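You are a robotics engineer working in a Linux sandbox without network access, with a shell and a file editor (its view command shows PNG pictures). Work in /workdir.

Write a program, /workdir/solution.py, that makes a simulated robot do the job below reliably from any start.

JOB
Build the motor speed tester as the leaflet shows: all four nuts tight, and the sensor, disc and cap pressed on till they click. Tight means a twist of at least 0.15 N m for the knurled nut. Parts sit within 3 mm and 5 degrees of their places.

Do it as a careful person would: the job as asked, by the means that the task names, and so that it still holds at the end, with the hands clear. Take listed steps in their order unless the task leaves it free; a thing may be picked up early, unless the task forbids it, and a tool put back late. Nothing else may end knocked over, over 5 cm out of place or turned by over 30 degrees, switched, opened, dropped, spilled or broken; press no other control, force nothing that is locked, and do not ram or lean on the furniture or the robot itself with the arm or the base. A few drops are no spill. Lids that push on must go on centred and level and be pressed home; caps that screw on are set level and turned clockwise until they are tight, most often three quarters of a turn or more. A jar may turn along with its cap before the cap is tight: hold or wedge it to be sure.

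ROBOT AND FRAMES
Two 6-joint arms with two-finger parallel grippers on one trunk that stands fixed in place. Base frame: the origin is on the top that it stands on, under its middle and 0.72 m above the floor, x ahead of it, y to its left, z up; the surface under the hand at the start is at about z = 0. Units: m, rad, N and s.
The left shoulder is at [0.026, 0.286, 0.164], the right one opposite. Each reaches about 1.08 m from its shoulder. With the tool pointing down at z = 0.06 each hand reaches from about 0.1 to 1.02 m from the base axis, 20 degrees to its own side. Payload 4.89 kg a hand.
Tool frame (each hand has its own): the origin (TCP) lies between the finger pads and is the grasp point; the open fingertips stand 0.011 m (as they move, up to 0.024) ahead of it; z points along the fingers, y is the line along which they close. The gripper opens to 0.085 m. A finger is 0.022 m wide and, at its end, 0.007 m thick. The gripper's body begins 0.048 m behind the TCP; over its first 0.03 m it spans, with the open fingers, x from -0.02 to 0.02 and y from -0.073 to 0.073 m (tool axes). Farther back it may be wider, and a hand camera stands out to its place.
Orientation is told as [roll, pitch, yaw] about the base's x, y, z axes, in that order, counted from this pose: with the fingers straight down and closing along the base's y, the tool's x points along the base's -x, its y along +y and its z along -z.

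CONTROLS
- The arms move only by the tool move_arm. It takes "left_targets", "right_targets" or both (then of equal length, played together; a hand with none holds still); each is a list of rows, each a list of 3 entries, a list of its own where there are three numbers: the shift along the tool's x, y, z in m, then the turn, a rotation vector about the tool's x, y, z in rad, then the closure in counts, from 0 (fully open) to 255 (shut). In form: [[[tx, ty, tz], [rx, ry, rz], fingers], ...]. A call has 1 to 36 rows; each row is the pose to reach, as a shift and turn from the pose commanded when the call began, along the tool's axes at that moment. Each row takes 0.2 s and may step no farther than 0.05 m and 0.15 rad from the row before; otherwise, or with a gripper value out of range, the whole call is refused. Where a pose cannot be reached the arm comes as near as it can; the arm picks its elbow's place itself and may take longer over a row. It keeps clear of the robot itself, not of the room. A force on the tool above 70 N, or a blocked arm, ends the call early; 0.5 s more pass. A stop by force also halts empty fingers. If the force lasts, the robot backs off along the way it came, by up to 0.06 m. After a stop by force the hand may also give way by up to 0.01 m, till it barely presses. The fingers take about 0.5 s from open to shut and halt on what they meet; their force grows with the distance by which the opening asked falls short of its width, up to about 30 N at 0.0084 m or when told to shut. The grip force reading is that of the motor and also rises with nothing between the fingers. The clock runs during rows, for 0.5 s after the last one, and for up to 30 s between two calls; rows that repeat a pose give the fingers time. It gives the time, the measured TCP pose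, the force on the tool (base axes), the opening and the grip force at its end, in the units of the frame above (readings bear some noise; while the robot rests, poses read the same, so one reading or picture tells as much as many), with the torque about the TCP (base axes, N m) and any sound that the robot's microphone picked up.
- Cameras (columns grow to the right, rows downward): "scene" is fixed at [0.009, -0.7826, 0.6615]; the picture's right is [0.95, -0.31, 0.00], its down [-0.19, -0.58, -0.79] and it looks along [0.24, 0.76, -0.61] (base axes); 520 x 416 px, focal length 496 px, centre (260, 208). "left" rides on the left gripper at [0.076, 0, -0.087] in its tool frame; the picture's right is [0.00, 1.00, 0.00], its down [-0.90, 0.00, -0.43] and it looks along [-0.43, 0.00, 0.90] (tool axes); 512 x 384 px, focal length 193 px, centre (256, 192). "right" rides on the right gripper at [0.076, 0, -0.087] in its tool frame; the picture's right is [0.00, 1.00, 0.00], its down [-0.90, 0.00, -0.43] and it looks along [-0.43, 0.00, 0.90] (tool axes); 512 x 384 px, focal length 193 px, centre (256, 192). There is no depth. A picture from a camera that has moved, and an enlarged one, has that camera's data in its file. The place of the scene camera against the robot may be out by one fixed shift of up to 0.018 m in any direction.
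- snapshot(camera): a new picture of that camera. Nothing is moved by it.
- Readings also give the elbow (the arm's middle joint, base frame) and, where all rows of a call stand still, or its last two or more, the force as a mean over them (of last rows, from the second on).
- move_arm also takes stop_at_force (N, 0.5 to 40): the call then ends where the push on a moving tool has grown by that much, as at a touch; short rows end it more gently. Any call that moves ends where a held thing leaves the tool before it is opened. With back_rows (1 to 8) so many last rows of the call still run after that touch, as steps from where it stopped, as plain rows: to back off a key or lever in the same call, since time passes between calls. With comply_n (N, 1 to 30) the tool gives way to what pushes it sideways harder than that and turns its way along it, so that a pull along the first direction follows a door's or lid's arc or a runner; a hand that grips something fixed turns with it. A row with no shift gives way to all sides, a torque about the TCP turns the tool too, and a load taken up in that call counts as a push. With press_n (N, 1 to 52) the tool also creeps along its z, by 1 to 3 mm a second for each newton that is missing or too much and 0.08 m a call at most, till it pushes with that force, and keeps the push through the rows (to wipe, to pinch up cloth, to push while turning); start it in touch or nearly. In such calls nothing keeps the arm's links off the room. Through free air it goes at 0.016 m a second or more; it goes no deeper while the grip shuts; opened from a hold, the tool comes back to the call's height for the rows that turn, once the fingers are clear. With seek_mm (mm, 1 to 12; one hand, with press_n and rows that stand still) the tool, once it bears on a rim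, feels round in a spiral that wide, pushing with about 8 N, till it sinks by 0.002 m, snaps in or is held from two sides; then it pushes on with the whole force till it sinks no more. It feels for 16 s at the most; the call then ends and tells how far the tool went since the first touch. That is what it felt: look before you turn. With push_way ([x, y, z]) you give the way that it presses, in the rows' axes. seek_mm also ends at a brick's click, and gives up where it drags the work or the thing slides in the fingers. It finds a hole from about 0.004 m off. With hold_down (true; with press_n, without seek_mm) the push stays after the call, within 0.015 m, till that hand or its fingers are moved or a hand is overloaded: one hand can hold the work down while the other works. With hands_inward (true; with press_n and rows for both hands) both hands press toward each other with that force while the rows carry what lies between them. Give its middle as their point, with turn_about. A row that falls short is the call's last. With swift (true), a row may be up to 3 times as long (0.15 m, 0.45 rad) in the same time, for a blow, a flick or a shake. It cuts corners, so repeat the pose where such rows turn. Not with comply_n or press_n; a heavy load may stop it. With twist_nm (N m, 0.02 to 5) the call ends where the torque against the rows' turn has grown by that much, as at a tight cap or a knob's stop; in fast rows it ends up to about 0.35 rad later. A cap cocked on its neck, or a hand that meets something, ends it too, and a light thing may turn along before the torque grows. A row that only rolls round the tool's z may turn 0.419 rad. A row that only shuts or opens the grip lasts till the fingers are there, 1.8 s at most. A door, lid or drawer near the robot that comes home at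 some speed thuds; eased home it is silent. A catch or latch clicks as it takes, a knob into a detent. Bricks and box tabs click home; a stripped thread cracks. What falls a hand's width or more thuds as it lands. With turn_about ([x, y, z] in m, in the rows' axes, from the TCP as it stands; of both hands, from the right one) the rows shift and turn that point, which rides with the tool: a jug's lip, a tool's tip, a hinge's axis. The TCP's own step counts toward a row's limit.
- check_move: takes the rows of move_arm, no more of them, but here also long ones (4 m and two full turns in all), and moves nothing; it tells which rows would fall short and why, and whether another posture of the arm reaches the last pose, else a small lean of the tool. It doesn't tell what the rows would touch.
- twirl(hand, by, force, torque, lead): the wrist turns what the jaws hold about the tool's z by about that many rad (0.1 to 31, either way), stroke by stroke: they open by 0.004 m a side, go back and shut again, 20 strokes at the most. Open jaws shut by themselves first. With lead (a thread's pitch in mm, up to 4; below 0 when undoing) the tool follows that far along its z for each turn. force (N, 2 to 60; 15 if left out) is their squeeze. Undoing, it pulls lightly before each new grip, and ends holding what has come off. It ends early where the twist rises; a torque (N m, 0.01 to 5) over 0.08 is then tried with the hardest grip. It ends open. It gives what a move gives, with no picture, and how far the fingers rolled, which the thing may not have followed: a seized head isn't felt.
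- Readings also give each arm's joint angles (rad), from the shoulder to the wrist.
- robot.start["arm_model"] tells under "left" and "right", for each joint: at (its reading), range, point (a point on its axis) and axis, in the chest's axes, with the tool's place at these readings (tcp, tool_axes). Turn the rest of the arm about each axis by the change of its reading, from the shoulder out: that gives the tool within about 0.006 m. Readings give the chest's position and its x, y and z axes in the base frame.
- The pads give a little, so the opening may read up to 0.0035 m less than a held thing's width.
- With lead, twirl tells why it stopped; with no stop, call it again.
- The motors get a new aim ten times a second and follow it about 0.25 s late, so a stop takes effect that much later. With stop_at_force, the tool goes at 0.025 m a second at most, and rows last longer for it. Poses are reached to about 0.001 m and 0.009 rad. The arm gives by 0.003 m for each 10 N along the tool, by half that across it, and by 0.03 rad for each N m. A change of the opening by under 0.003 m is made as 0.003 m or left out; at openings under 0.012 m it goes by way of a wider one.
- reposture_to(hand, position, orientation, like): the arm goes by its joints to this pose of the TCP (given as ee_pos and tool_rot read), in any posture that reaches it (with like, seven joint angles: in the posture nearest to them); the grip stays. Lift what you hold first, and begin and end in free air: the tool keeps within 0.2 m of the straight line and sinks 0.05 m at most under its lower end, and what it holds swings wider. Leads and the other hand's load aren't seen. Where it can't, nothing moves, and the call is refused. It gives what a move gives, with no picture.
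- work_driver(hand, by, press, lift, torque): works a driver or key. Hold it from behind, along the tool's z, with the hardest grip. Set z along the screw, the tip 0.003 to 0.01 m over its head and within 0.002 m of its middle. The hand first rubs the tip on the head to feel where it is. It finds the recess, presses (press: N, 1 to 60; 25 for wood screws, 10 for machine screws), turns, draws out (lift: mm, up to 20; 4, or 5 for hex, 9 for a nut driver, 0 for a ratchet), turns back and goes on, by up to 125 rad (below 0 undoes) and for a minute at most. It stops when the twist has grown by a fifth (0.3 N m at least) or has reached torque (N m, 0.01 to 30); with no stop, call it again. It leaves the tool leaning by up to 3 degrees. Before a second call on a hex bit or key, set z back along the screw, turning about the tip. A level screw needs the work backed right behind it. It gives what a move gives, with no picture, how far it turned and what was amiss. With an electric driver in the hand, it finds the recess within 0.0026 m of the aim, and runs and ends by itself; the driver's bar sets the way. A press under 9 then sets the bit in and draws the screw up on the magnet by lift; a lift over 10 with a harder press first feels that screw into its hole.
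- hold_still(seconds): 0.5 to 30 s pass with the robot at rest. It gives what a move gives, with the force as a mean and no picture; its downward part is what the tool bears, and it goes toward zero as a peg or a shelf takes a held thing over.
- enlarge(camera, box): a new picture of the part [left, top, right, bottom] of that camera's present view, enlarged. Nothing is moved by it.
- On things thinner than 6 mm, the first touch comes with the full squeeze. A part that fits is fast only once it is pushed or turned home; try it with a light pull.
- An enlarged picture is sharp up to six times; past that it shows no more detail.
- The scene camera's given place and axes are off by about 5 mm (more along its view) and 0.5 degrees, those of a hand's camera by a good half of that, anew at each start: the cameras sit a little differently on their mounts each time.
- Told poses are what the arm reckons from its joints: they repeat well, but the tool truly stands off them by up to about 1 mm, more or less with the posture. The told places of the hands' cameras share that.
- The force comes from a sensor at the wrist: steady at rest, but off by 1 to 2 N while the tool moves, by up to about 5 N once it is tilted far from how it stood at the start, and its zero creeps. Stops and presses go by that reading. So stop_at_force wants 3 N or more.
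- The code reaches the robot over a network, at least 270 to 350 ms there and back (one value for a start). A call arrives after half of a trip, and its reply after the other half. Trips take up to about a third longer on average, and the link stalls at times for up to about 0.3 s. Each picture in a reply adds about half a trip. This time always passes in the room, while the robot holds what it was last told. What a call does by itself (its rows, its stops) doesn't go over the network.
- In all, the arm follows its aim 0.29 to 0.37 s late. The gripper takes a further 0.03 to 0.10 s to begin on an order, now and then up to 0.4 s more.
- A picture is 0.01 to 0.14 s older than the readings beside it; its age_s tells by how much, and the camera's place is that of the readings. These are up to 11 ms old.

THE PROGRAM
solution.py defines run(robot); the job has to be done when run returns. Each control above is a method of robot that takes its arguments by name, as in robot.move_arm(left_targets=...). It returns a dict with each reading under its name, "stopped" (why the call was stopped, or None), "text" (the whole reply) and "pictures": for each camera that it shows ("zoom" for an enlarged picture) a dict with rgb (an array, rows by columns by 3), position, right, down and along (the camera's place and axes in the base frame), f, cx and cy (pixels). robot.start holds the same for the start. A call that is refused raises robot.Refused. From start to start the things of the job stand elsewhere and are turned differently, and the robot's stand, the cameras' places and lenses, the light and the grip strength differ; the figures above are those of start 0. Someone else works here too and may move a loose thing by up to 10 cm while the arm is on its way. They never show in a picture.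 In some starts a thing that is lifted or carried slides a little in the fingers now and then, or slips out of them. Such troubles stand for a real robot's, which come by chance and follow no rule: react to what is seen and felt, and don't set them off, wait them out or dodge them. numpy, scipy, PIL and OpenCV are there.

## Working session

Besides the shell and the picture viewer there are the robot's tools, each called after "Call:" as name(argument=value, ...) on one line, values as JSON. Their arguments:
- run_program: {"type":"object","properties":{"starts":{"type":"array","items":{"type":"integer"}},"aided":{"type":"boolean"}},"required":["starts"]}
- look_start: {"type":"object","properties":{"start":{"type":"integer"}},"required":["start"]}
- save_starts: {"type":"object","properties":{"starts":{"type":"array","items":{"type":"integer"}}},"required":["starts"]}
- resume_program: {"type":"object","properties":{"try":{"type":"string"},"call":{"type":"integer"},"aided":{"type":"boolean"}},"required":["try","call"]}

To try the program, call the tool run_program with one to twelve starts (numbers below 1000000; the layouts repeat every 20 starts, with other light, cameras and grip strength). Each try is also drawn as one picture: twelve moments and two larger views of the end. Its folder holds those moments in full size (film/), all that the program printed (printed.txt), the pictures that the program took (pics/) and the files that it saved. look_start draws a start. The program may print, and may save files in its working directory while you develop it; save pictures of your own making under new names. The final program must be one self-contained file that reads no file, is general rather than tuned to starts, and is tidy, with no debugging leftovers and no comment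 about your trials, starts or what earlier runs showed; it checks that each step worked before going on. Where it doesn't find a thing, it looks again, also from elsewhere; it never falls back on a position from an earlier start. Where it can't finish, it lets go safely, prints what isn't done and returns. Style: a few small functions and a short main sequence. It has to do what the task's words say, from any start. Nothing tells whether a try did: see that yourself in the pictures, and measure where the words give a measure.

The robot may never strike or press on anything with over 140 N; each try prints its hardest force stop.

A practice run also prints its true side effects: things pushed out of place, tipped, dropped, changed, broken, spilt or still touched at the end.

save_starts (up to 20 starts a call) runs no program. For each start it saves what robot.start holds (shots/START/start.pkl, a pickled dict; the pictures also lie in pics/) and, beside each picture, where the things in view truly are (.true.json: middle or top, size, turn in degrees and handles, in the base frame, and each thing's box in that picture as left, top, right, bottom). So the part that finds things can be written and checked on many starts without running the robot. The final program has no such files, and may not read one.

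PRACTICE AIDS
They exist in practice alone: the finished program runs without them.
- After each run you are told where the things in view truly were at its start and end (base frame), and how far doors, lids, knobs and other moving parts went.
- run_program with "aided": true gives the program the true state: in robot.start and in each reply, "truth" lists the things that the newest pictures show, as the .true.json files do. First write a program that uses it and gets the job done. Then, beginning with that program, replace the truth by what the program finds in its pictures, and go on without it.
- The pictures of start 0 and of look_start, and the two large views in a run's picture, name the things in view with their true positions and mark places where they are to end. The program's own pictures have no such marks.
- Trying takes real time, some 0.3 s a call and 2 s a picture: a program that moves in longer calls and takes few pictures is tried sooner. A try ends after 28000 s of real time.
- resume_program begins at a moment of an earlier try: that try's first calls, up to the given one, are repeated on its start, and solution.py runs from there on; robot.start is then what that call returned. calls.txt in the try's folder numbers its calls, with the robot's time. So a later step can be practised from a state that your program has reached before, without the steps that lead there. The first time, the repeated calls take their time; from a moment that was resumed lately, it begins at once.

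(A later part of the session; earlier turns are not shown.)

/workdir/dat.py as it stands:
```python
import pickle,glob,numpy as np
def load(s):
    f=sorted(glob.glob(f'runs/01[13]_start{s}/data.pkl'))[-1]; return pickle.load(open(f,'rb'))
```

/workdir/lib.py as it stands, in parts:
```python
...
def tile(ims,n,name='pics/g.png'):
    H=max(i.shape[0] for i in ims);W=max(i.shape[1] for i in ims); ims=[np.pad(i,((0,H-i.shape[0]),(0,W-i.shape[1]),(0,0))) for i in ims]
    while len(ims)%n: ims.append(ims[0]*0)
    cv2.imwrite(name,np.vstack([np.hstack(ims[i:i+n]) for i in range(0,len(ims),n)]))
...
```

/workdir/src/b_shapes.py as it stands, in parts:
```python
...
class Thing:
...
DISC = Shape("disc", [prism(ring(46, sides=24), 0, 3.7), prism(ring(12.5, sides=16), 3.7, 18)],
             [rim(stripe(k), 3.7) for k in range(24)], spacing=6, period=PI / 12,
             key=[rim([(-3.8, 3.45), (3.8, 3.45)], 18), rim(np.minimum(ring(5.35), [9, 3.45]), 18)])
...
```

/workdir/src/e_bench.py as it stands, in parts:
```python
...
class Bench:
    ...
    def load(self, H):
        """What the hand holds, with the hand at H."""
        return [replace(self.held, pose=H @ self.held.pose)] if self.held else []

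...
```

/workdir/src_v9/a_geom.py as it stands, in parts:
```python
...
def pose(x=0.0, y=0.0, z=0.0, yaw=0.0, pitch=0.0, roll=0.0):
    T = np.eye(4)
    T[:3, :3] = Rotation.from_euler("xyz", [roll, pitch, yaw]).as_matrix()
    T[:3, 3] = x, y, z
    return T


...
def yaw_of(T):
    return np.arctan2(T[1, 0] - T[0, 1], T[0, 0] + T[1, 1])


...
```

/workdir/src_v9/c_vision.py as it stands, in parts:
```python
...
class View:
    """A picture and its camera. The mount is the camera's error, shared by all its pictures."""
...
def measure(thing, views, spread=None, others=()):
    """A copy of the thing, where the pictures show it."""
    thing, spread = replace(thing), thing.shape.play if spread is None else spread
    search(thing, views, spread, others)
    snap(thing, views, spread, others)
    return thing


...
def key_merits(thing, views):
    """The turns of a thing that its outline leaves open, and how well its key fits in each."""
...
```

Call:
run_program(starts=[260,261,262,263,264,265,266,267,268,269])

```text
start 260: the program ran to its end; ended at 1317 s after 358 calls; force stops 0; side effects: none; picture: runs/034_start260/film.png
truly, at the start (base frame, m): steel base middle [0.167, 0.124, 0.06], turned 106.0 degrees; square post middle [0.356, 0.036, 0.053], turned -89.0 degrees; square post middle [0.4, 0.038, 0.053], turned -89.0 degrees; square post middle [0.357, -0.008, 0.053], turned -89.0 degrees; square post middle [0.401, -0.006, 0.053], turned -89.0 degrees; top plate middle [0.485, 0.184, 0.008], turned -5.0 degrees; test motor middle [0.377, -0.212, 0.059], turned 37.0 degrees; speed sensor middle [0.494, -0.361, 0.01], turned -110.0 degrees; striped disc middle [0.33, -0.347, 0.009], turned -29.0 degrees; knurled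 nut middle [0.353, 0.202, 0.007], turned 56.0 degrees; knurled nut middle [0.203, -0.023, 0.007], turned -130.0 degrees; knurled nut middle [0.338, 0.149, 0.007], turned 88.0 degrees; speed tester leaflet middle [0.626, -0.1, 0.133], turned -90.0 degrees; peg board middle [0.379, 0.015, 0.013], turned -89.0 degrees; plate rest middle [0.47, -0.1, 0.006], turned -90.0 degrees; relay middle [0.419, -0.462, 0.013], turned -90.0 degrees
truly, at the end (base frame, m): steel base middle [0.166, 0.123, 0.06], turned 106.0 degrees; square post middle [0.164, 0.039, 0.059], turned -74.0 degrees; square post middle [0.12, 0.193, 0.059], turned -74.0 degrees; square post middle [0.212, 0.053, 0.059], turned -164.0 degrees; square post middle [0.168, 0.207, 0.059], turned -164.0 degrees; top plate middle [0.166, 0.123, 0.111], turned 106.0 degrees; test motor middle [0.166, 0.123, 0.102], turned 106.0 degrees; speed sensor middle [0.176, 0.085, 0.115], turned -74.0 degrees; striped disc middle [0.166, 0.123, 0.138], turned 106.0 degrees; shaft cap middle [0.166, 0.123, 0.157], turned -134.0 degrees; knurled nut middle [0.12, 0.193, 0.119], turned 47.0 degrees; knurled nut middle [0.168, 0.207, 0.119], turned 174.0 degrees; knurled nut middle [0.212, 0.053, 0.119], turned 168.0 degrees; knurled nut middle [0.164, 0.039, 0.119], turned 54.0 degrees; orange banana plug middle [0.279, 0.305, 0.006], turned -90.0 degrees; orange banana plug middle [0.279, 0.335, 0.006], turned -90.0 degrees
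The tester is built.

start 261: the program ran to its end; ended at 1658 s after 460 calls; force stops 0; side effects: none; picture: runs/034_start261/film.png
truly, at the start (base frame, m): steel base middle [0.265, 0.457, 0.06], turned -16.0 degrees; square post middle [0.383, 0.703, 0.053], turned -121.0 degrees; square post middle [0.42, 0.68, 0.053], turned -121.0 degrees; square post middle [0.36, 0.665, 0.053], turned -121.0 degrees; square post middle [0.397, 0.642, 0.053], turned -121.0 degrees; top plate middle [0.474, 0.412, 0.019], turned 87.0 degrees; test motor middle [0.315, 0.205, 0.059], turned -12.0 degrees; speed sensor middle [0.261, 0.275, 0.01], turned 178.0 degrees; striped disc middle [0.349, 0.309, 0.009], turned -91.0 degrees; shaft cap middle [0.387, 0.209, 0.01], turned -166.0 degrees; knurled nut middle [0.19, 0.669, 0.007], turned -8.0 degrees; knurled nut middle [0.215, 0.766, 0.007], turned 110.0 degrees; knurled nut middle [0.218, 0.602, 0.007], turned 34.0 degrees; knurled nut middle [0.309, 0.564, 0.007], turned -15.0 degrees; fuse middle [0.491, 0.092, 0.016], turned -90.0 degrees; fuse middle [0.455, 0.092, 0.016], turned -90.0 degrees
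truly, at the end (base frame, m): steel base middle [0.316, 0.512, 0.06], turned -72.0 degrees; square post middle [0.365, 0.443, 0.059], turned -163.0 degrees; square post middle [0.316, 0.428, 0.059], turned -72.0 degrees; square post middle [0.315, 0.596, 0.059], turned -162.0 degrees; square post middle [0.268, 0.58, 0.059], turned -162.0 degrees; top plate middle [0.316, 0.512, 0.111], turned 107.0 degrees; speed sensor middle [0.327, 0.475, 0.115], turned -74.0 degrees; striped disc middle [0.315, 0.512, 0.138], turned 107.0 degrees; shaft cap middle [0.315, 0.512, 0.157], turned -44.0 degrees; knurled nut middle [0.316, 0.596, 0.119], turned -65.0 degrees; knurled nut middle [0.364, 0.443, 0.119], turned 76.0 degrees; knurled nut middle [0.316, 0.428, 0.119], turned -5.0 degrees; knurled nut middle [0.268, 0.581, 0.119], turned -9.0 degrees; peg board middle [0.39, 0.673, 0.013], turned -121.0 degrees; plate rest middle [0.486, 0.442, 0.006], turned -82.0 degrees; speed tester leaflet middle [0.639, 0.564, 0.133], turned -90.0 degrees
While at the post: the nut is no longer there.
While at the nut: the part slipped out of the fingers.
The tester is built.

start 262: the program ran to its end; ended at 1416 s after 401 calls; force stops 0; side effects: none; picture: runs/034_start262/film.png
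truly, at the start (base frame, m): steel base middle [0.252, -0.086, 0.06], turned 129.0 degrees; square post middle [0.358, 0.119, 0.053], turned -53.0 degrees; square post middle [0.393, 0.146, 0.053], turned -53.0 degrees; square post middle [0.385, 0.084, 0.053], turned -53.0 degrees; square post middle [0.42, 0.111, 0.053], turned -53.0 degrees; top plate middle [0.47, -0.1, 0.02], turned -90.0 degrees; test motor middle [0.438, -0.333, 0.059], turned 170.0 degrees; speed sensor middle [0.31, -0.23, 0.01], turned -101.0 degrees; striped disc middle [0.288, -0.357, 0.009], turned 4.0 degrees; shaft cap middle [0.439, -0.403, 0.01], turned -180.0 degrees; knurled nut middle [0.209, 0.09, 0.007], turned 63.0 degrees; knurled nut middle [0.403, -0.064, 0.007], turned -166.0 degrees; knurled nut middle [0.498, 0.054, 0.007], turned -26.0 degrees; knurled nut middle [0.286, 0.25, 0.007], turned -65.0 degrees; speed tester leaflet middle [0.632, -0.086, 0.133], turned -92.0 degrees; fuse middle [0.491, -0.508, 0.016], turned -90.0 degrees
truly, at the end (base frame, m): steel base middle [0.251, -0.087, 0.06], turned 129.0 degrees; square post middle [0.282, -0.165, 0.059], turned -51.0 degrees; square post middle [0.181, -0.041, 0.059], turned -141.0 degrees; square post middle [0.321, -0.133, 0.059], turned -141.0 degrees; square post middle [0.221, -0.009, 0.059], turned -141.0 degrees; top plate middle [0.251, -0.087, 0.111], turned -51.0 degrees; test motor middle [0.252, -0.087, 0.102], turned -51.0 degrees; speed sensor middle [0.227, -0.057, 0.115], turned -51.0 degrees; striped disc middle [0.252, -0.087, 0.138], turned -51.0 degrees; shaft cap middle [0.252, -0.087, 0.157], turned -50.0 degrees; knurled nut middle [0.282, -0.165, 0.119], turned 15.0 degrees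; knurled nut middle [0.22, -0.009, 0.119], turned 132.0 degrees; knurled nut middle [0.321, -0.134, 0.119], turned -42.0 degrees; knurled nut middle [0.181, -0.041, 0.119], turned -80.0 degrees; plate rest middle [0.47, -0.1, 0.006], turned -90.0 degrees; peg board middle [0.39, 0.116, 0.013], turned -53.0 degrees
While at the nut: the nut is no longer there.
While at the disc: the part slipped out of the fingers.
The tester is built.

start 263: the program ran to its end; ended at 1574 s after 425 calls; force stops 0; side effects: none; picture: runs/034_start263/film.png
truly, at the start (base frame, m): steel base middle [0.219, -0.085, 0.06], turned -77.0 degrees; square post middle [0.373, -0.02, 0.053], turned -72.0 degrees; square post middle [0.414, -0.006, 0.053], turned -72.0 degrees; square post middle [0.386, -0.061, 0.053], turned -72.0 degrees; square post middle [0.428, -0.048, 0.053], turned -72.0 degrees; top plate middle [0.479, -0.197, 0.02], turned -90.0 degrees; test motor middle [0.363, -0.485, 0.059], turned -174.0 degrees; speed sensor middle [0.223, -0.48, 0.01], turned 178.0 degrees; striped disc middle [0.36, -0.352, 0.009], turned 49.0 degrees; shaft cap middle [0.491, -0.426, 0.01], turned 139.0 degrees; knurled nut middle [0.351, -0.191, 0.007], turned -63.0 degrees; knurled nut middle [0.294, -0.234, 0.007], turned -11.0 degrees; knurled nut middle [0.272, 0.093, 0.007], turned -161.0 degrees; knurled nut middle [0.463, 0.098, 0.007], turned 17.0 degrees; fuse middle [0.491, -0.608, 0.016], turned -90.0 degrees; fuse middle [0.455, -0.608, 0.016], turned -90.0 degrees
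truly, at the end (base frame, m): steel base middle [0.217, -0.087, 0.06], turned -77.0 degrees; square post middle [0.211, -0.17, 0.059], turned -77.0 degrees; square post middle [0.175, -0.014, 0.059], turned -77.0 degrees; square post middle [0.259, -0.159, 0.059], turned -77.0 degrees; square post middle [0.224, -0.003, 0.059], turned -167.0 degrees; top plate middle [0.217, -0.086, 0.111], turned -77.0 degrees; test motor middle [0.217, -0.086, 0.102], turned -77.0 degrees; speed sensor middle [0.208, -0.048, 0.115], turned -77.0 degrees; striped disc middle [0.217, -0.086, 0.138], turned -77.0 degrees; shaft cap middle [0.217, -0.086, 0.157], turned -177.0 degrees; knurled nut middle [0.26, -0.159, 0.119], turned -71.0 degrees; knurled nut middle [0.223, -0.003, 0.119], turned -53.0 degrees; knurled nut middle [0.211, -0.17, 0.119], turned 100.0 degrees; knurled nut middle [0.174, -0.014, 0.119], turned -25.0 degrees; peg board middle [0.4, -0.034, 0.013], turned -72.0 degrees; orange banana plug middle [0.279, 0.205, 0.006], turned -90.0 degrees
While at the sensor: something is in the fingers' way.
While at the sensor: something is in the fingers' way.
The tester is built.

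start 264: the program ran to its end; ended at 1342 s after 360 calls; force stops 0; side effects: none; picture: runs/034_start264/film.png
truly, at the start (base frame, m): steel base middle [0.175, -0.154, 0.06], turned 174.0 degrees; square post middle [0.362, 0.118, 0.053], turned -74.0 degrees; square post middle [0.405, 0.129, 0.053], turned -74.0 degrees; square post middle [0.374, 0.075, 0.053], turned -74.0 degrees; square post middle [0.416, 0.087, 0.053], turned -74.0 degrees; top plate middle [0.415, -0.117, 0.02], turned -88.0 degrees; test motor middle [0.473, -0.379, 0.059], turned -74.0 degrees; speed sensor middle [0.445, -0.281, 0.01], turned -73.0 degrees; striped disc middle [0.236, -0.306, 0.009], turned -180.0 degrees; shaft cap middle [0.127, -0.308, 0.01], turned -24.0 degrees; knurled nut middle [0.223, 0.018, 0.007], turned 27.0 degrees; knurled nut middle [0.277, 0.069, 0.007], turned -136.0 degrees; knurled nut middle [0.23, 0.104, 0.007], turned 176.0 degrees; knurled nut middle [0.307, 0.231, 0.007], turned 111.0 degrees; fuse middle [0.405, -0.508, 0.016], turned -90.0 degrees; fuse middle [0.441, -0.508, 0.016], turned -90.0 degrees
truly, at the end (base frame, m): steel base middle [0.174, -0.155, 0.06], turned 174.0 degrees; square post middle [0.251, -0.189, 0.059], turned -6.0 degrees; square post middle [0.092, -0.17, 0.059], turned -96.0 degrees; square post middle [0.257, -0.139, 0.059], turned -97.0 degrees; square post middle [0.098, -0.121, 0.059], turned -96.0 degrees; top plate middle [0.174, -0.155, 0.111], turned 173.0 degrees; test motor middle [0.174, -0.155, 0.102], turned 173.0 degrees; speed sensor middle [0.213, -0.159, 0.115], turned -7.0 degrees; striped disc middle [0.174, -0.155, 0.138], turned 174.0 degrees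; shaft cap middle [0.174, -0.155, 0.157], turned -120.0 degrees; knurled nut middle [0.251, -0.189, 0.119], turned -35.0 degrees; knurled nut middle [0.257, -0.139, 0.119], turned -122.0 degrees; knurled nut middle [0.098, -0.121, 0.119], turned 146.0 degrees; knurled nut middle [0.092, -0.171, 0.119], turned 43.0 degrees; plate rest middle [0.415, -0.118, 0.006], turned -88.0 degrees; peg board middle [0.389, 0.102, 0.013], turned -75.0 degrees
The tester is built.

start 265: the program ran to its end; ended at 1491 s after 422 calls; force stops 0; side effects: none; picture: runs/034_start265/film.png
truly, at the start (base frame, m): steel base middle [0.331, 0.467, 0.06], turned -96.0 degrees; square post middle [0.373, 0.762, 0.053], turned -108.0 degrees; square post middle [0.415, 0.748, 0.053], turned -108.0 degrees; square post middle [0.36, 0.72, 0.053], turned -108.0 degrees; square post middle [0.402, 0.706, 0.053], turned -108.0 degrees; top plate middle [0.461, 0.528, 0.019], turned 90.0 degrees; test motor middle [0.477, 0.275, 0.059], turned -148.0 degrees; speed sensor middle [0.172, 0.385, 0.01], turned 153.0 degrees; striped disc middle [0.368, 0.253, 0.009], turned 84.0 degrees; shaft cap middle [0.19, 0.316, 0.01], turned -67.0 degrees; knurled nut middle [0.173, 0.584, 0.007], turned -107.0 degrees; knurled nut middle [0.451, 0.648, 0.007], turned -157.0 degrees; knurled nut middle [0.297, 0.632, 0.007], turned 56.0 degrees; knurled nut middle [0.245, 0.601, 0.007], turned 38.0 degrees; relay middle [0.367, 0.084, 0.013], turned -90.0 degrees; fuse middle [0.455, 0.092, 0.016], turned -90.0 degrees
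truly, at the end (base frame, m): steel base middle [0.342, 0.465, 0.06], turned -86.0 degrees; square post middle [0.312, 0.543, 0.059], turned -87.0 degrees; square post middle [0.363, 0.546, 0.059], turned -85.0 degrees; square post middle [0.323, 0.383, 0.059], turned -177.0 degrees; top plate middle [0.343, 0.465, 0.111], turned 94.0 degrees; test motor middle [0.342, 0.466, 0.102], turned 94.0 degrees; speed sensor middle [0.345, 0.426, 0.115], turned 94.0 degrees; striped disc middle [0.342, 0.466, 0.138], turned 93.0 degrees; shaft cap middle [0.342, 0.466, 0.157], turned 116.0 degrees; knurled nut middle [0.312, 0.543, 0.119], turned -146.0 degrees; knurled nut middle [0.372, 0.386, 0.119], turned 78.0 degrees; knurled nut middle [0.322, 0.383, 0.119], turned -12.0 degrees; knurled nut middle [0.362, 0.546, 0.119], turned -24.0 degrees; plate rest middle [0.48, 0.502, 0.006], turned -84.0 degrees; speed tester leaflet middle [0.626, 0.5, 0.133], turned -90.0 degrees; peg board middle [0.387, 0.734, 0.013], turned -107.0 degrees
While at the disc: the fingers did not close on the disc.
The tester is built.

start 266: the program ran to its end; ended at 1413 s after 402 calls; force stops 0; side effects: none; picture: runs/034_start266/film.png
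truly, at the start (base frame, m): steel base middle [0.296, 0.517, 0.06], turned -84.0 degrees; square post middle [0.38, 0.755, 0.053], turned -97.0 degrees; square post middle [0.423, 0.749, 0.053], turned -97.0 degrees; square post middle [0.374, 0.712, 0.053], turned -97.0 degrees; square post middle [0.418, 0.706, 0.053], turned -97.0 degrees; top plate middle [0.142, 0.728, 0.008], turned 102.0 degrees; test motor middle [0.379, 0.325, 0.059], turned 82.0 degrees; speed sensor middle [0.168, 0.311, 0.01], turned 68.0 degrees; striped disc middle [0.27, 0.312, 0.009], turned -89.0 degrees; shaft cap middle [0.199, 0.415, 0.01], turned 96.0 degrees; knurled nut middle [0.311, 0.847, 0.007], turned -35.0 degrees; knurled nut middle [0.369, 0.837, 0.007], turned -90.0 degrees; knurled nut middle [0.421, 0.642, 0.007], turned -138.0 degrees; knurled nut middle [0.321, 0.708, 0.007], turned 135.0 degrees; control board leaflet middle [0.576, -0.04, 0.133], turned -90.0 degrees; orange banana plug middle [0.229, 0.955, 0.006], turned -90.0 degrees
truly, at the end (base frame, m): steel base middle [0.316, 0.521, 0.06], turned -68.0 degrees; square post middle [0.263, 0.586, 0.059], turned -69.0 degrees; square post middle [0.309, 0.605, 0.059], turned -68.0 degrees; square post middle [0.322, 0.437, 0.059], turned -158.0 degrees; square post middle [0.369, 0.456, 0.059], turned -158.0 degrees; top plate middle [0.316, 0.521, 0.111], turned 112.0 degrees; test motor middle [0.316, 0.522, 0.102], turned 112.0 degrees; speed sensor middle [0.331, 0.485, 0.115], turned 112.0 degrees; striped disc middle [0.316, 0.522, 0.138], turned 112.0 degrees; shaft cap middle [0.316, 0.522, 0.157], turned -167.0 degrees; knurled nut middle [0.309, 0.605, 0.119], turned -67.0 degrees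; knurled nut middle [0.263, 0.586, 0.119], turned -140.0 degrees; knurled nut middle [0.369, 0.456, 0.119], turned 149.0 degrees; knurled nut middle [0.322, 0.438, 0.119], turned 150.0 degrees; plate rest middle [0.42, 0.55, 0.006], turned -90.0 degrees; speed tester leaflet middle [0.569, 0.582, 0.133], turned -90.0 degrees
The tester is built.

start 267: the program ran to its end; ended at 1408 s after 373 calls; force stops 0; side effects: none; picture: runs/034_start267/film.png
truly, at the start (base frame, m): steel base middle [0.362, -0.123, 0.06], turned -92.0 degrees; square post middle [0.336, 0.13, 0.053], turned -125.0 degrees; square post middle [0.373, 0.105, 0.053], turned -125.0 degrees; square post middle [0.311, 0.093, 0.053], turned -125.0 degrees; square post middle [0.348, 0.068, 0.053], turned -125.0 degrees; top plate middle [0.249, -0.072, 0.008], turned 89.0 degrees; test motor middle [0.594, -0.378, 0.059], turned -80.0 degrees; speed sensor middle [0.475, -0.204, 0.01], turned -121.0 degrees; striped disc middle [0.348, -0.334, 0.009], turned -97.0 degrees; knurled nut middle [0.21, 0.067, 0.007], turned 176.0 degrees; knurled nut middle [0.473, 0.026, 0.007], turned 37.0 degrees; knurled nut middle [0.514, 0.17, 0.007], turned -8.0 degrees; knurled nut middle [0.207, 0.143, 0.007], turned -110.0 degrees; relay middle [0.419, -0.462, 0.013], turned -90.0 degrees; fuse middle [0.491, -0.508, 0.016], turned -90.0 degrees; fuse middle [0.455, -0.508, 0.016], turned -90.0 degrees
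truly, at the end (base frame, m): steel base middle [0.36, -0.123, 0.06], turned -92.0 degrees; square post middle [0.337, -0.043, 0.059], turned -92.0 degrees; square post middle [0.388, -0.044, 0.059], turned -92.0 degrees; square post middle [0.384, -0.204, 0.059], turned 179.0 degrees; top plate middle [0.36, -0.123, 0.111], turned 88.0 degrees; test motor middle [0.361, -0.123, 0.102], turned 88.0 degrees; speed sensor middle [0.359, -0.162, 0.115], turned -92.0 degrees; striped disc middle [0.361, -0.123, 0.138], turned 88.0 degrees; shaft cap middle [0.361, -0.123, 0.157], turned -150.0 degrees; knurled nut middle [0.388, -0.044, 0.119], turned 135.0 degrees; knurled nut middle [0.333, -0.202, 0.119], turned 26.0 degrees; knurled nut middle [0.338, -0.042, 0.119], turned 35.0 degrees; knurled nut middle [0.383, -0.203, 0.119], turned 112.0 degrees; speed tester leaflet middle [0.619, -0.096, 0.133], turned -89.0 degrees; plate rest middle [0.47, -0.1, 0.006], turned -90.0 degrees; peg board middle [0.343, 0.1, 0.013], turned -125.0 degrees
While at the nut: the nut is no longer there.
The tester is built.

start 268: the program ran to its end; ended at 1685 s after 480 calls; force stops 0; side effects: none; picture: runs/034_start268/film.png
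truly, at the start (base frame, m): steel base middle [0.376, -0.126, 0.06], turned -88.0 degrees; square post middle [0.308, 0.11, 0.053], turned -83.0 degrees; square post middle [0.351, 0.115, 0.053], turned -83.0 degrees; square post middle [0.313, 0.066, 0.053], turned -83.0 degrees; square post middle [0.356, 0.071, 0.053], turned -83.0 degrees; top plate middle [0.194, -0.105, 0.008], turned 57.0 degrees; test motor middle [0.402, -0.321, 0.059], turned -174.0 degrees; speed sensor middle [0.487, -0.218, 0.01], turned -172.0 degrees; striped disc middle [0.221, -0.338, 0.009], turned 44.0 degrees; shaft cap middle [0.381, -0.388, 0.01], turned -141.0 degrees; knurled nut middle [0.414, 0.14, 0.007], turned -161.0 degrees; knurled nut middle [0.49, 0.146, 0.007], turned -82.0 degrees; knurled nut middle [0.321, 0.018, 0.007], turned -94.0 degrees; knurled nut middle [0.171, 0.038, 0.007], turned -109.0 degrees; relay middle [0.419, -0.462, 0.013], turned -90.0 degrees; relay middle [0.367, -0.516, 0.013], turned -90.0 degrees
truly, at the end (base frame, m): steel base middle [0.373, -0.127, 0.06], turned -89.0 degrees; square post middle [0.35, -0.208, 0.059], turned -89.0 degrees; square post middle [0.347, -0.047, 0.059], turned -179.0 degrees; square post middle [0.4, -0.207, 0.059], turned -179.0 degrees; square post middle [0.396, -0.047, 0.059], turned -179.0 degrees; top plate middle [0.374, -0.127, 0.111], turned 91.0 degrees; test motor middle [0.373, -0.127, 0.102], turned 91.0 degrees; speed sensor middle [0.374, -0.166, 0.115], turned -88.0 degrees; striped disc middle [0.373, -0.127, 0.138], turned 91.0 degrees; shaft cap middle [0.373, -0.127, 0.157], turned -68.0 degrees; knurled nut middle [0.4, -0.207, 0.119], turned 165.0 degrees; knurled nut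 middle [0.397, -0.047, 0.119], turned 164.0 degrees; knurled nut middle [0.347, -0.048, 0.119], turned -163.0 degrees; knurled nut middle [0.35, -0.208, 0.119], turned -177.0 degrees; speed tester leaflet middle [0.626, -0.086, 0.133], turned -89.0 degrees; plate rest middle [0.47, -0.1, 0.006], turned -90.0 degrees
While at the disc: the disc does not go in.
While at the disc: the disc does not go in.
While at the cap: the cap is no longer there.
The tester is built.

start 269: the program ran to its end; ended at 1279 s after 354 calls; force stops 0; side effects: none; picture: runs/034_start269/film.png
truly, at the start (base frame, m): steel base middle [0.351, -0.13, 0.06], turned -74.0 degrees; square post middle [0.396, 0.112, 0.053], turned -58.0 degrees; square post middle [0.434, 0.135, 0.053], turned -58.0 degrees; square post middle [0.42, 0.075, 0.053], turned -58.0 degrees; square post middle [0.457, 0.098, 0.053], turned -58.0 degrees; top plate middle [0.418, 0.248, 0.008], turned 172.0 degrees; test motor middle [0.522, -0.387, 0.059], turned -129.0 degrees; speed sensor middle [0.437, -0.293, 0.01], turned 171.0 degrees; shaft cap middle [0.167, -0.276, 0.01], turned 20.0 degrees; knurled nut middle [0.224, -0.01, 0.007], turned -174.0 degrees; knurled nut middle [0.332, 0.076, 0.007], turned 119.0 degrees; knurled nut middle [0.476, 0.192, 0.007], turned 65.0 degrees; speed tester leaflet middle [0.626, -0.106, 0.133], turned -87.0 degrees; control board leaflet middle [0.626, -0.69, 0.133], turned -90.0 degrees; fuse middle [0.491, -0.508, 0.016], turned -90.0 degrees; fuse middle [0.455, -0.508, 0.016], turned -90.0 degrees
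truly, at the end (base frame, m): steel base middle [0.349, -0.13, 0.06], turned -74.0 degrees; square post middle [0.348, -0.214, 0.059], turned -74.0 degrees; square post middle [0.303, -0.061, 0.059], turned -164.0 degrees; square post middle [0.396, -0.2, 0.059], turned -164.0 degrees; square post middle [0.351, -0.046, 0.059], turned -164.0 degrees; top plate middle [0.349, -0.13, 0.111], turned -74.0 degrees; test motor middle [0.349, -0.13, 0.102], turned -74.0 degrees; speed sensor middle [0.339, -0.093, 0.115], turned -74.0 degrees; striped disc middle [0.349, -0.13, 0.138], turned -74.0 degrees; shaft cap middle [0.349, -0.13, 0.157], turned 125.0 degrees; knurled nut middle [0.395, -0.2, 0.119], turned 164.0 degrees; knurled nut middle [0.35, -0.046, 0.119], turned 84.0 degrees; knurled nut middle [0.302, -0.06, 0.119], turned 41.0 degrees; knurled nut middle [0.347, -0.214, 0.119], turned 34.0 degrees; plate rest middle [0.47, -0.1, 0.006], turned -90.0 degrees; speed tester leaflet middle [0.626, -0.106, 0.133], turned -87.0 degrees
The tester is built.
```

```bash
cd /workdir; ls runs/034_start268 runs/034_start268/film | head -40; sed -n 1,6p runs/034_start268/calls.txt | cut -c1-300; grep -n "twirl" runs/034_start268/calls.txt | cut -c1-300 | head; cat runs/034_start268/printed.txt
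```

```text
runs/034_start268:
calls.txt
film
film.png
pics
printed.txt
solution.py

runs/034_start268/film:
00_0s.png
01_49s.png
02_78s.png
03_128s.png
04_164s.png
05_240s.png
06_297s.png
07_629s.png
08_856s.png
09_1255s.png
10_1485s.png
11_1685s.png
1 2.0 s move_arm
2 7.8 s move_arm
3 12.2 s move_arm
4 12.6 s snapshot
5 16.2 s move_arm
6 16.5 s snapshot
152:152 370.2 s twirl
154:154 440.6 s twirl
156:156 462.9 s twirl
177:177 559.9 s twirl
179:179 629.4 s twirl
181:181 652.1 s twirl
202:202 751.0 s twirl
204:204 812.2 s twirl
206:206 845.7 s twirl
227:227 942.3 s twirl
While at the disc: the disc does not go in.
While at the disc: the disc does not go in.
While at the cap: the cap is no longer there.
The tester is built.
```

View /workdir/runs/034_start268/film.png

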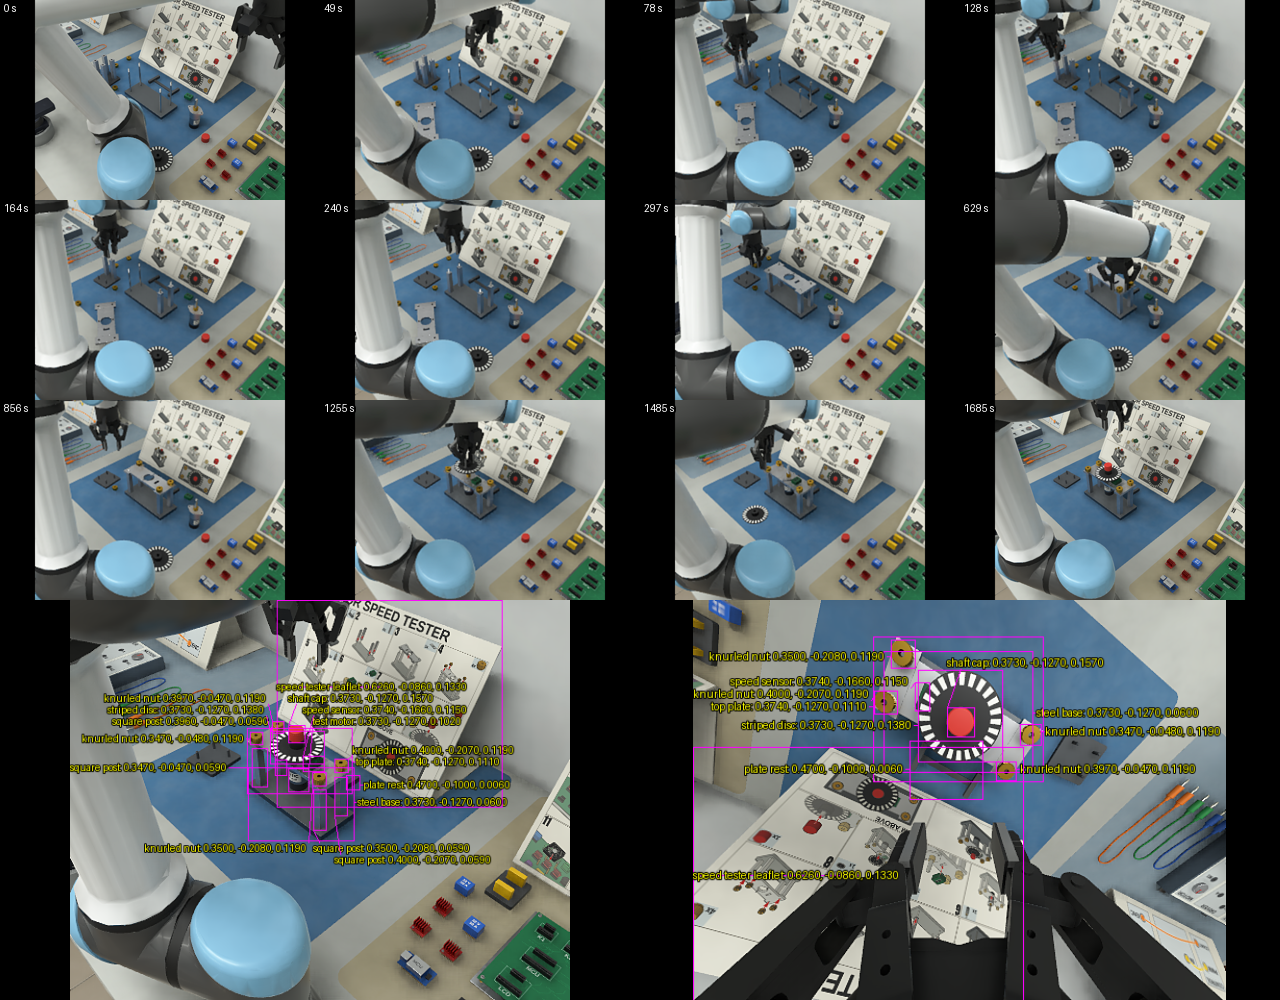

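View /workdir/runs/034_start261/film.png

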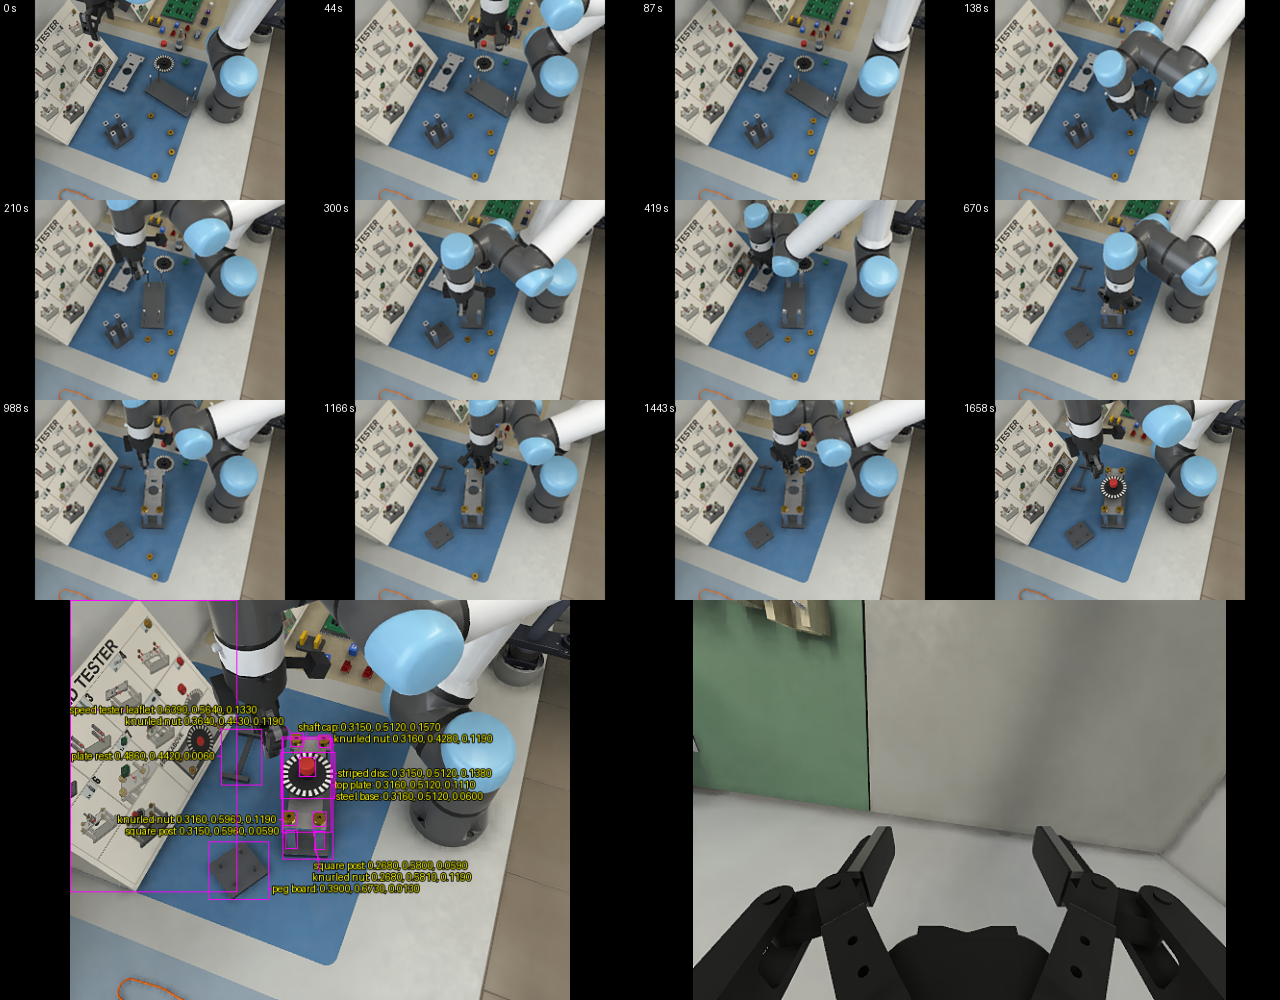

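```bash
cd /workdir; ls runs/034_start268/pics | grep -v json | tr '\n' ' ' | cut -c1-3000; echo; sed -n '285,440p' runs/034_start268/calls.txt | awk '{printf "%s:%s:%s ", $1,$2,substr($4,1,4)}'
```

```text
000_left.png 000_right.png 000_scene.png 005_right.png 008_right.png 010_right.png 013_right.png 015_right.png 018_right.png 021_zoom.png 023_zoom.png 026_zoom.png 028_zoom.png 031_zoom.png 034_zoom.png 037_zoom.png 041_zoom.png 050_zoom.png 051_zoom.png 061_zoom.png 062_zoom.png 065_zoom.png 068_zoom.png 077_zoom.png 078_zoom.png 085_zoom.png 086_zoom.png 089_zoom.png 093_zoom.png 101_zoom.png 102_zoom.png 111_zoom.png 112_zoom.png 115_zoom.png 118_zoom.png 126_zoom.png 127_zoom.png 135_zoom.png 136_zoom.png 138_zoom.png 139_zoom.png 140_zoom.png 141_zoom.png 142_zoom.png 144_zoom.png 148_zoom.png 155_zoom.png 157_zoom.png 165_zoom.png 167_zoom.png 170_zoom.png 178_zoom.png 179_zoom.png 193_zoom.png 194_zoom.png 196_zoom.png 199_zoom.png 207_zoom.png 208_zoom.png 221_zoom.png 222_zoom.png 225_zoom.png 228_zoom.png 235_zoom.png 236_zoom.png 249_zoom.png 250_zoom.png 253_zoom.png 256_zoom.png 263_zoom.png 264_zoom.png 277_zoom.png 278_zoom.png 280_zoom.png 283_zoom.png 292_zoom.png 293_zoom.png 299_zoom.png 300_zoom.png 302_zoom.png 305_zoom.png 317_zoom.png 320_zoom.png 327_zoom.png 328_zoom.png 337_zoom.png 338_zoom.png 340_zoom.png 343_zoom.png 355_zoom.png 358_zoom.png 365_zoom.png 366_zoom.png 372_zoom.png 381_right.png 383_right.png 385_right.png 387_right.png 390_right.png 392_right.png 394_zoom.png 396_zoom.png 397_zoom.png 402_zoom.png 405_zoom.png 410_zoom.png 413_zoom.png 416_right.png 418_right.png 420_right.png 422_right.png 424_right.png 426_right.png 428_zoom.png 434_zoom.png 437_zoom.png 439_zoom.png 441_zoom.png 443_zoom.png 445_zoom.png 447_zoom.png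 449_zoom.png 451_zoom.png 453_zoom.png 455_zoom.png 458_zoom.png 465_zoom.png 466_zoom.png 470_zoom.png 476_zoom.png 477_zoom.png 479_zoom.png 482_zoom.png 486_right.png 488_right.png 490_right.png 492_right.png 494_right.png 496_right.png 498_zoom.png 500_zoom.png 502_zoom.png 504_zoom.png 506_zoom.png 508_zoom.png 512_zoom.png 519_zoom.png 520_zoom.png 527_zoom.png 528_zoom.png 

285:1153.1:move 286:1154.7:move 287:1158.2:move 288:1159.8:move 289:1161.6:move 290:1163.9:move 291:1167.5:move 292:1172.9:move 293:1173.2:enla 294:1173.9:enla 295:1176.7:move 296:1177.0:enla 297:1183.2:move 298:1184.7:move 299:1185.0:enla 300:1186.8:move 301:1189.3:move 302:1190.8:move 303:1193.0:move 304:1194.5:move 305:1201.4:move 306:1204.5:move 307:1206.0:move 308:1210.1:move 309:1212.4:move 310:1212.7:enla 311:1216.2:move 312:1217.7:move 313:1218.0:enla 314:1219.8:move 315:1222.3:move 316:1223.9:move 317:1226.0:move 318:1227.5:move 319:1231.5:move 320:1231.8:enla 321:1232.5:enla 322:1234.5:move 323:1235.8:move 324:1237.5:move 325:1255.0:move 326:1255.3:enla 327:1257.0:move 328:1274.5:move 329:1275.8:move 330:1293.3:move 331:1294.7:move 332:1300.9:move 333:1303.6:move 334:1308.1:move 335:1308.4:snap 336:1312.0:move 337:1312.3:snap 338:1316.4:move 339:1316.8:snap 340:1320.6:move 341:1321.0:snap 342:1325.7:move 343:1326.0:snap 344:1330.0:move 345:1330.4:snap 346:1336.7:move 347:1337.1:enla 348:1343.2:move 349:1343.6:enla 350:1344.2:enla 351:1346.3:move 352:1347.6:move 353:1349.2:move 354:1366.7:move 355:1367.0:enla 356:1368.6:move 357:1386.1:move 358:1386.5:enla 359:1388.1:move 360:1389.4:move 361:1407.0:move 362:1407.3:enla 363:1408.9:move 364:1426.0:move 365:1426.3:enla 366:1429.3:move 367:1433.5:move 368:1433.9:snap 369:1437.5:move 370:1437.9:snap 371:1442.1:move 372:1442.5:snap 373:1446.4:move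 374:1446.8:snap 375:1451.6:move 376:1451.9:snap 377:1456.1:move 378:1456.4:snap 379:1463.3:move 380:1463.7:enla 381:1469.0:move 382:1472.1:move 383:1473.6:move 384:1477.1:move 385:1480.0:move 386:1480.4:enla 387:1484.8:move 388:1485.4:enla 389:1489.8:move 390:1490.2:enla 391:1492.5:move 392:1492.9:enla 393:1497.5:move 394:1497.9:enla 395:1502.8:move 396:1503.2:enla 397:1507.5:move 398:1507.9:enla 399:1510.0:move 400:1510.3:enla 401:1513.3:move 402:1513.6:enla 403:1521.7:move 404:1522.0:enla 405:1526.6:move 406:1526.9:enla 407:1531.4:move 408:1533.0:move 409:1533.3:enla 410:1535.0:move 411:1537.5:move 412:1539.0:move 413:1541.2:move 414:1542.7:move 415:1548.6:move 416:1548.9:enla 417:1549.6:enla 418:1551.6:move 419:1552.9:move 420:1555.7:move 421:1556.0:enla 422:1558.1:move 423:1560.0:move 424:1563.6:move 425:1568.7:move 426:1569.1:enla 427:1569.8:enla 428:1572.8:move 429:1573.2:enla 430:1578.7:move 431:1580.3:move 432:1580.6:enla 433:1582.4:move 434:1585.9:move 435:1590.7:move 436:1591.1:snap 437:1594.5:move 438:1594.8:snap 439:1599.0:move 440:1599.3:snap 
```

```bash
cd /workdir; python3 - <<'E'
from lib import *
ims=[]
for n in (355,358,365,366,372,405,455,466,470):
    im=cv2.imread(f'runs/034_start268/pics/{n:03d}_zoom.png'); s=430/max(im.shape[:2]); im=cv2.resize(im,None,fx=s,fy=s)
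    cv2.putText(im,str(n),(5,20),0,.7,(0,255,255),2); ims.append(im)
tile(ims,3)
E
cat runs/034_start268/pics/355_zoom.json | head -c 700
```

```text
{"position": [0.4866, -0.3741, 0.2589], "right": [0.2584, 0.9661, -0.005], "down": [0.8725, -0.2311, 0.4306], "along": [0.4148, -0.1156, -0.9026], "f": 780.0, "cx": 252.0, "cy": 489.1, "age_s": 0.042}
```

View /workdir/pics/g.png

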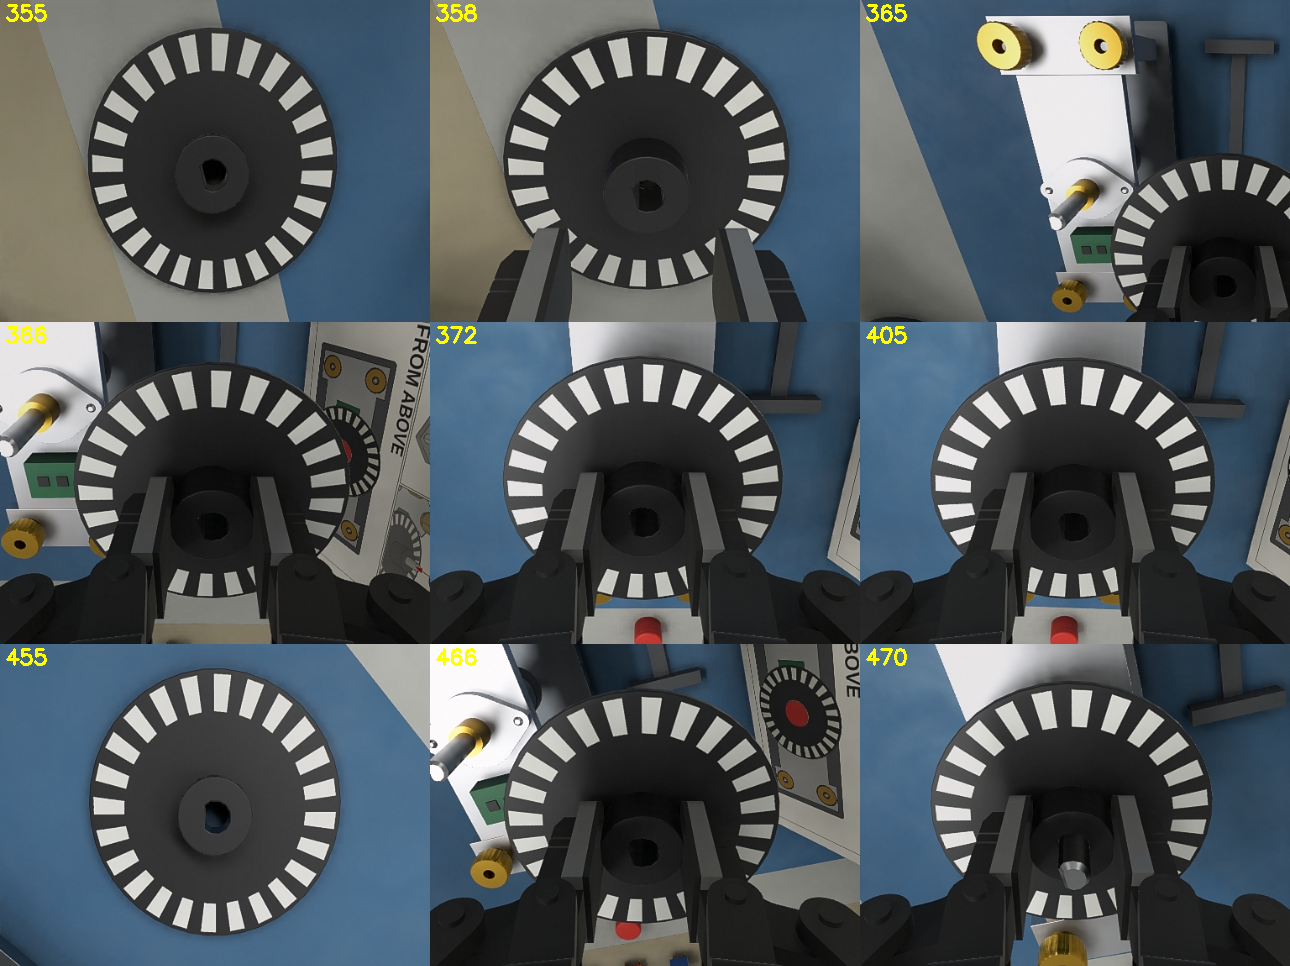

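```bash
cd /workdir; cat > t86.py <<'E'
from lib import *
import json
def pic(run,name):
    q=json.load(open(f'runs/{run}/pics/{name}.json')); q['rgb']=cv2.imread(f'runs/{run}/pics/{name}.png')[...,::-1].copy(); return q
def centre_fit(v,z=0):
    c=v.camera; h,w=v.clear.shape
    d=c[:3,:3]@[(w/2-v.middle[0])/v.focal,(h/2-v.middle[1])/v.focal,1]; p=c[:3,3]+d*(z+.004-c[2,3])/d[2]
    return max((measure(Thing(DISC,pose(*p[:2],z,y)),[v],(.008,.008,.004,0,0,.13)) for y in (0,.13)),key=lambda t:t.score)
if __name__=='__main__':
  for n in '355_zoom','358_zoom','455_zoom':
    v=View(pic('034_start268',n),np.zeros(6)); t=centre_fit(v); P,m=key_merits(t,[v]); o=np.argsort(-m)[:4]
    print(n,t.pose[:3,3],round(t.score,2),[(round(np.degrees(yaw_of(P[k]))),round(float(m[k]),2)) for k in o])
E
python3 t86.py; grep -h "KEY disc" runs/02[5-9]*/log.txt runs/03*/log.txt | sed 's/## KEY disc//' | tr '\n' ' '
```

```text
355_zoom [ 0.5098 -0.3813 -0.0004] 1.0 [(165, 0.59), (-180, 0.54), (-165, 0.48), (150, 0.48)]
358_zoom [ 0.5098 -0.381  -0.0007] 0.94 [(-180, 0.64), (165, 0.49), (-165, 0.48), (150, 0.41)]
455_zoom [ 0.2394 -0.0964 -0.0007] 1.0 [(-135, 0.89), (-120, 0.68), (-150, 0.65), (-105, 0.56)]
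 [0.88, 0.69, 0.65]  [0.88, 0.73, 0.65]  [0.93, 0.76, 0.73]  [0.54, 0.52, 0.44]  [0.89, 0.72, 0.7]  [0.6, 0.58, 0.46]  [0.62, 0.45, 0.45]  [0.66, 0.53, 0.52]  [0.78, 0.67, 0.63]  [0.9, 0.76, 0.73]  [0.87, 0.67, 0.64]  [0.87, 0.74, 0.67]  [0.88, 0.7, 0.67]  [0.88, 0.77, 0.72]  [0.87, 0.67, 0.66]  [0.52, 0.49, 0.45]  [0.75, 0.67, 0.65]  [0.55, 0.48, 0.48]  [0.92, 0.73, 0.72]  [0.91, 0.72, 0.69]  [0.83, 0.67, 0.61]  [0.82, 0.67, 0.61]  [0.91, 0.71, 0.68]  [0.91, 0.7, 0.7]  [0.82, 0.67, 0.63]  [0.82, 0.67, 0.61]  [0.91, 0.71, 0.71]  [0.91, 0.69, 0.68]  [0.88, 0.71, 0.6]  [0.91, 0.78, 0.74]  [0.87, 0.74, 0.73]  [0.89, 0.71, 0.64]  [0.85, 0.7, 0.66]  [0.87, 0.67, 0.63]  [0.83, 0.72, 0.6]  [0.68, 0.6, 0.55]  [0.57, 0.53, 0.44]  [0.85, 0.69, 0.63]  [0.86, 0.75, 0.65]  [0.9, 0.77, 0.77]  [0.81, 0.66, 0.61]  [0.9, 0.77, 0.71]  [0.65, 0.56, 0.48]  [0.74, 0.62, 0.55]  [0.89, 0.69, 0.67]  [0.89, 0.79, 0.78]  [0.7, 0.62, 0.53]  [0.87, 0.73, 0.69]  [0.91, 0.75, 0.67]  [0.67, 0.52, 0.47]  [0.85, 0.73, 0.68]  [0.47, 0.43, 0.36]  [0.75, 0.61, 0.47]  [0.86, 0.7, 0.69]  [0.87, 0.7, 0.69]  [0.85, 0.71, 0.66]  [0.87, 0.67, 0.65]  [0.79, 0.67, 0.63]  [0.87, 0.72, 0.68]  [0.81, 0.69, 0.65]  [0.79, 0.7, 0.66]  [0.81, 0.65, 0.6]  [0.9, 0.73, 0.69]  [0.89, 0.75, 0.7]  [0.91, 0.79, 0.75]  [0.57, 0.52, 0.47]  [0.66, 0.48, 0.47]  [0.85, 0.73, 0.71]  [0.82, 0.71, 0.67]  [0.85, 0.69, 0.62]  [0.85, 0.74, 0.71]  [0.91, 0.76, 0.74]  [0.66, 0.54, 0.49] 
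```

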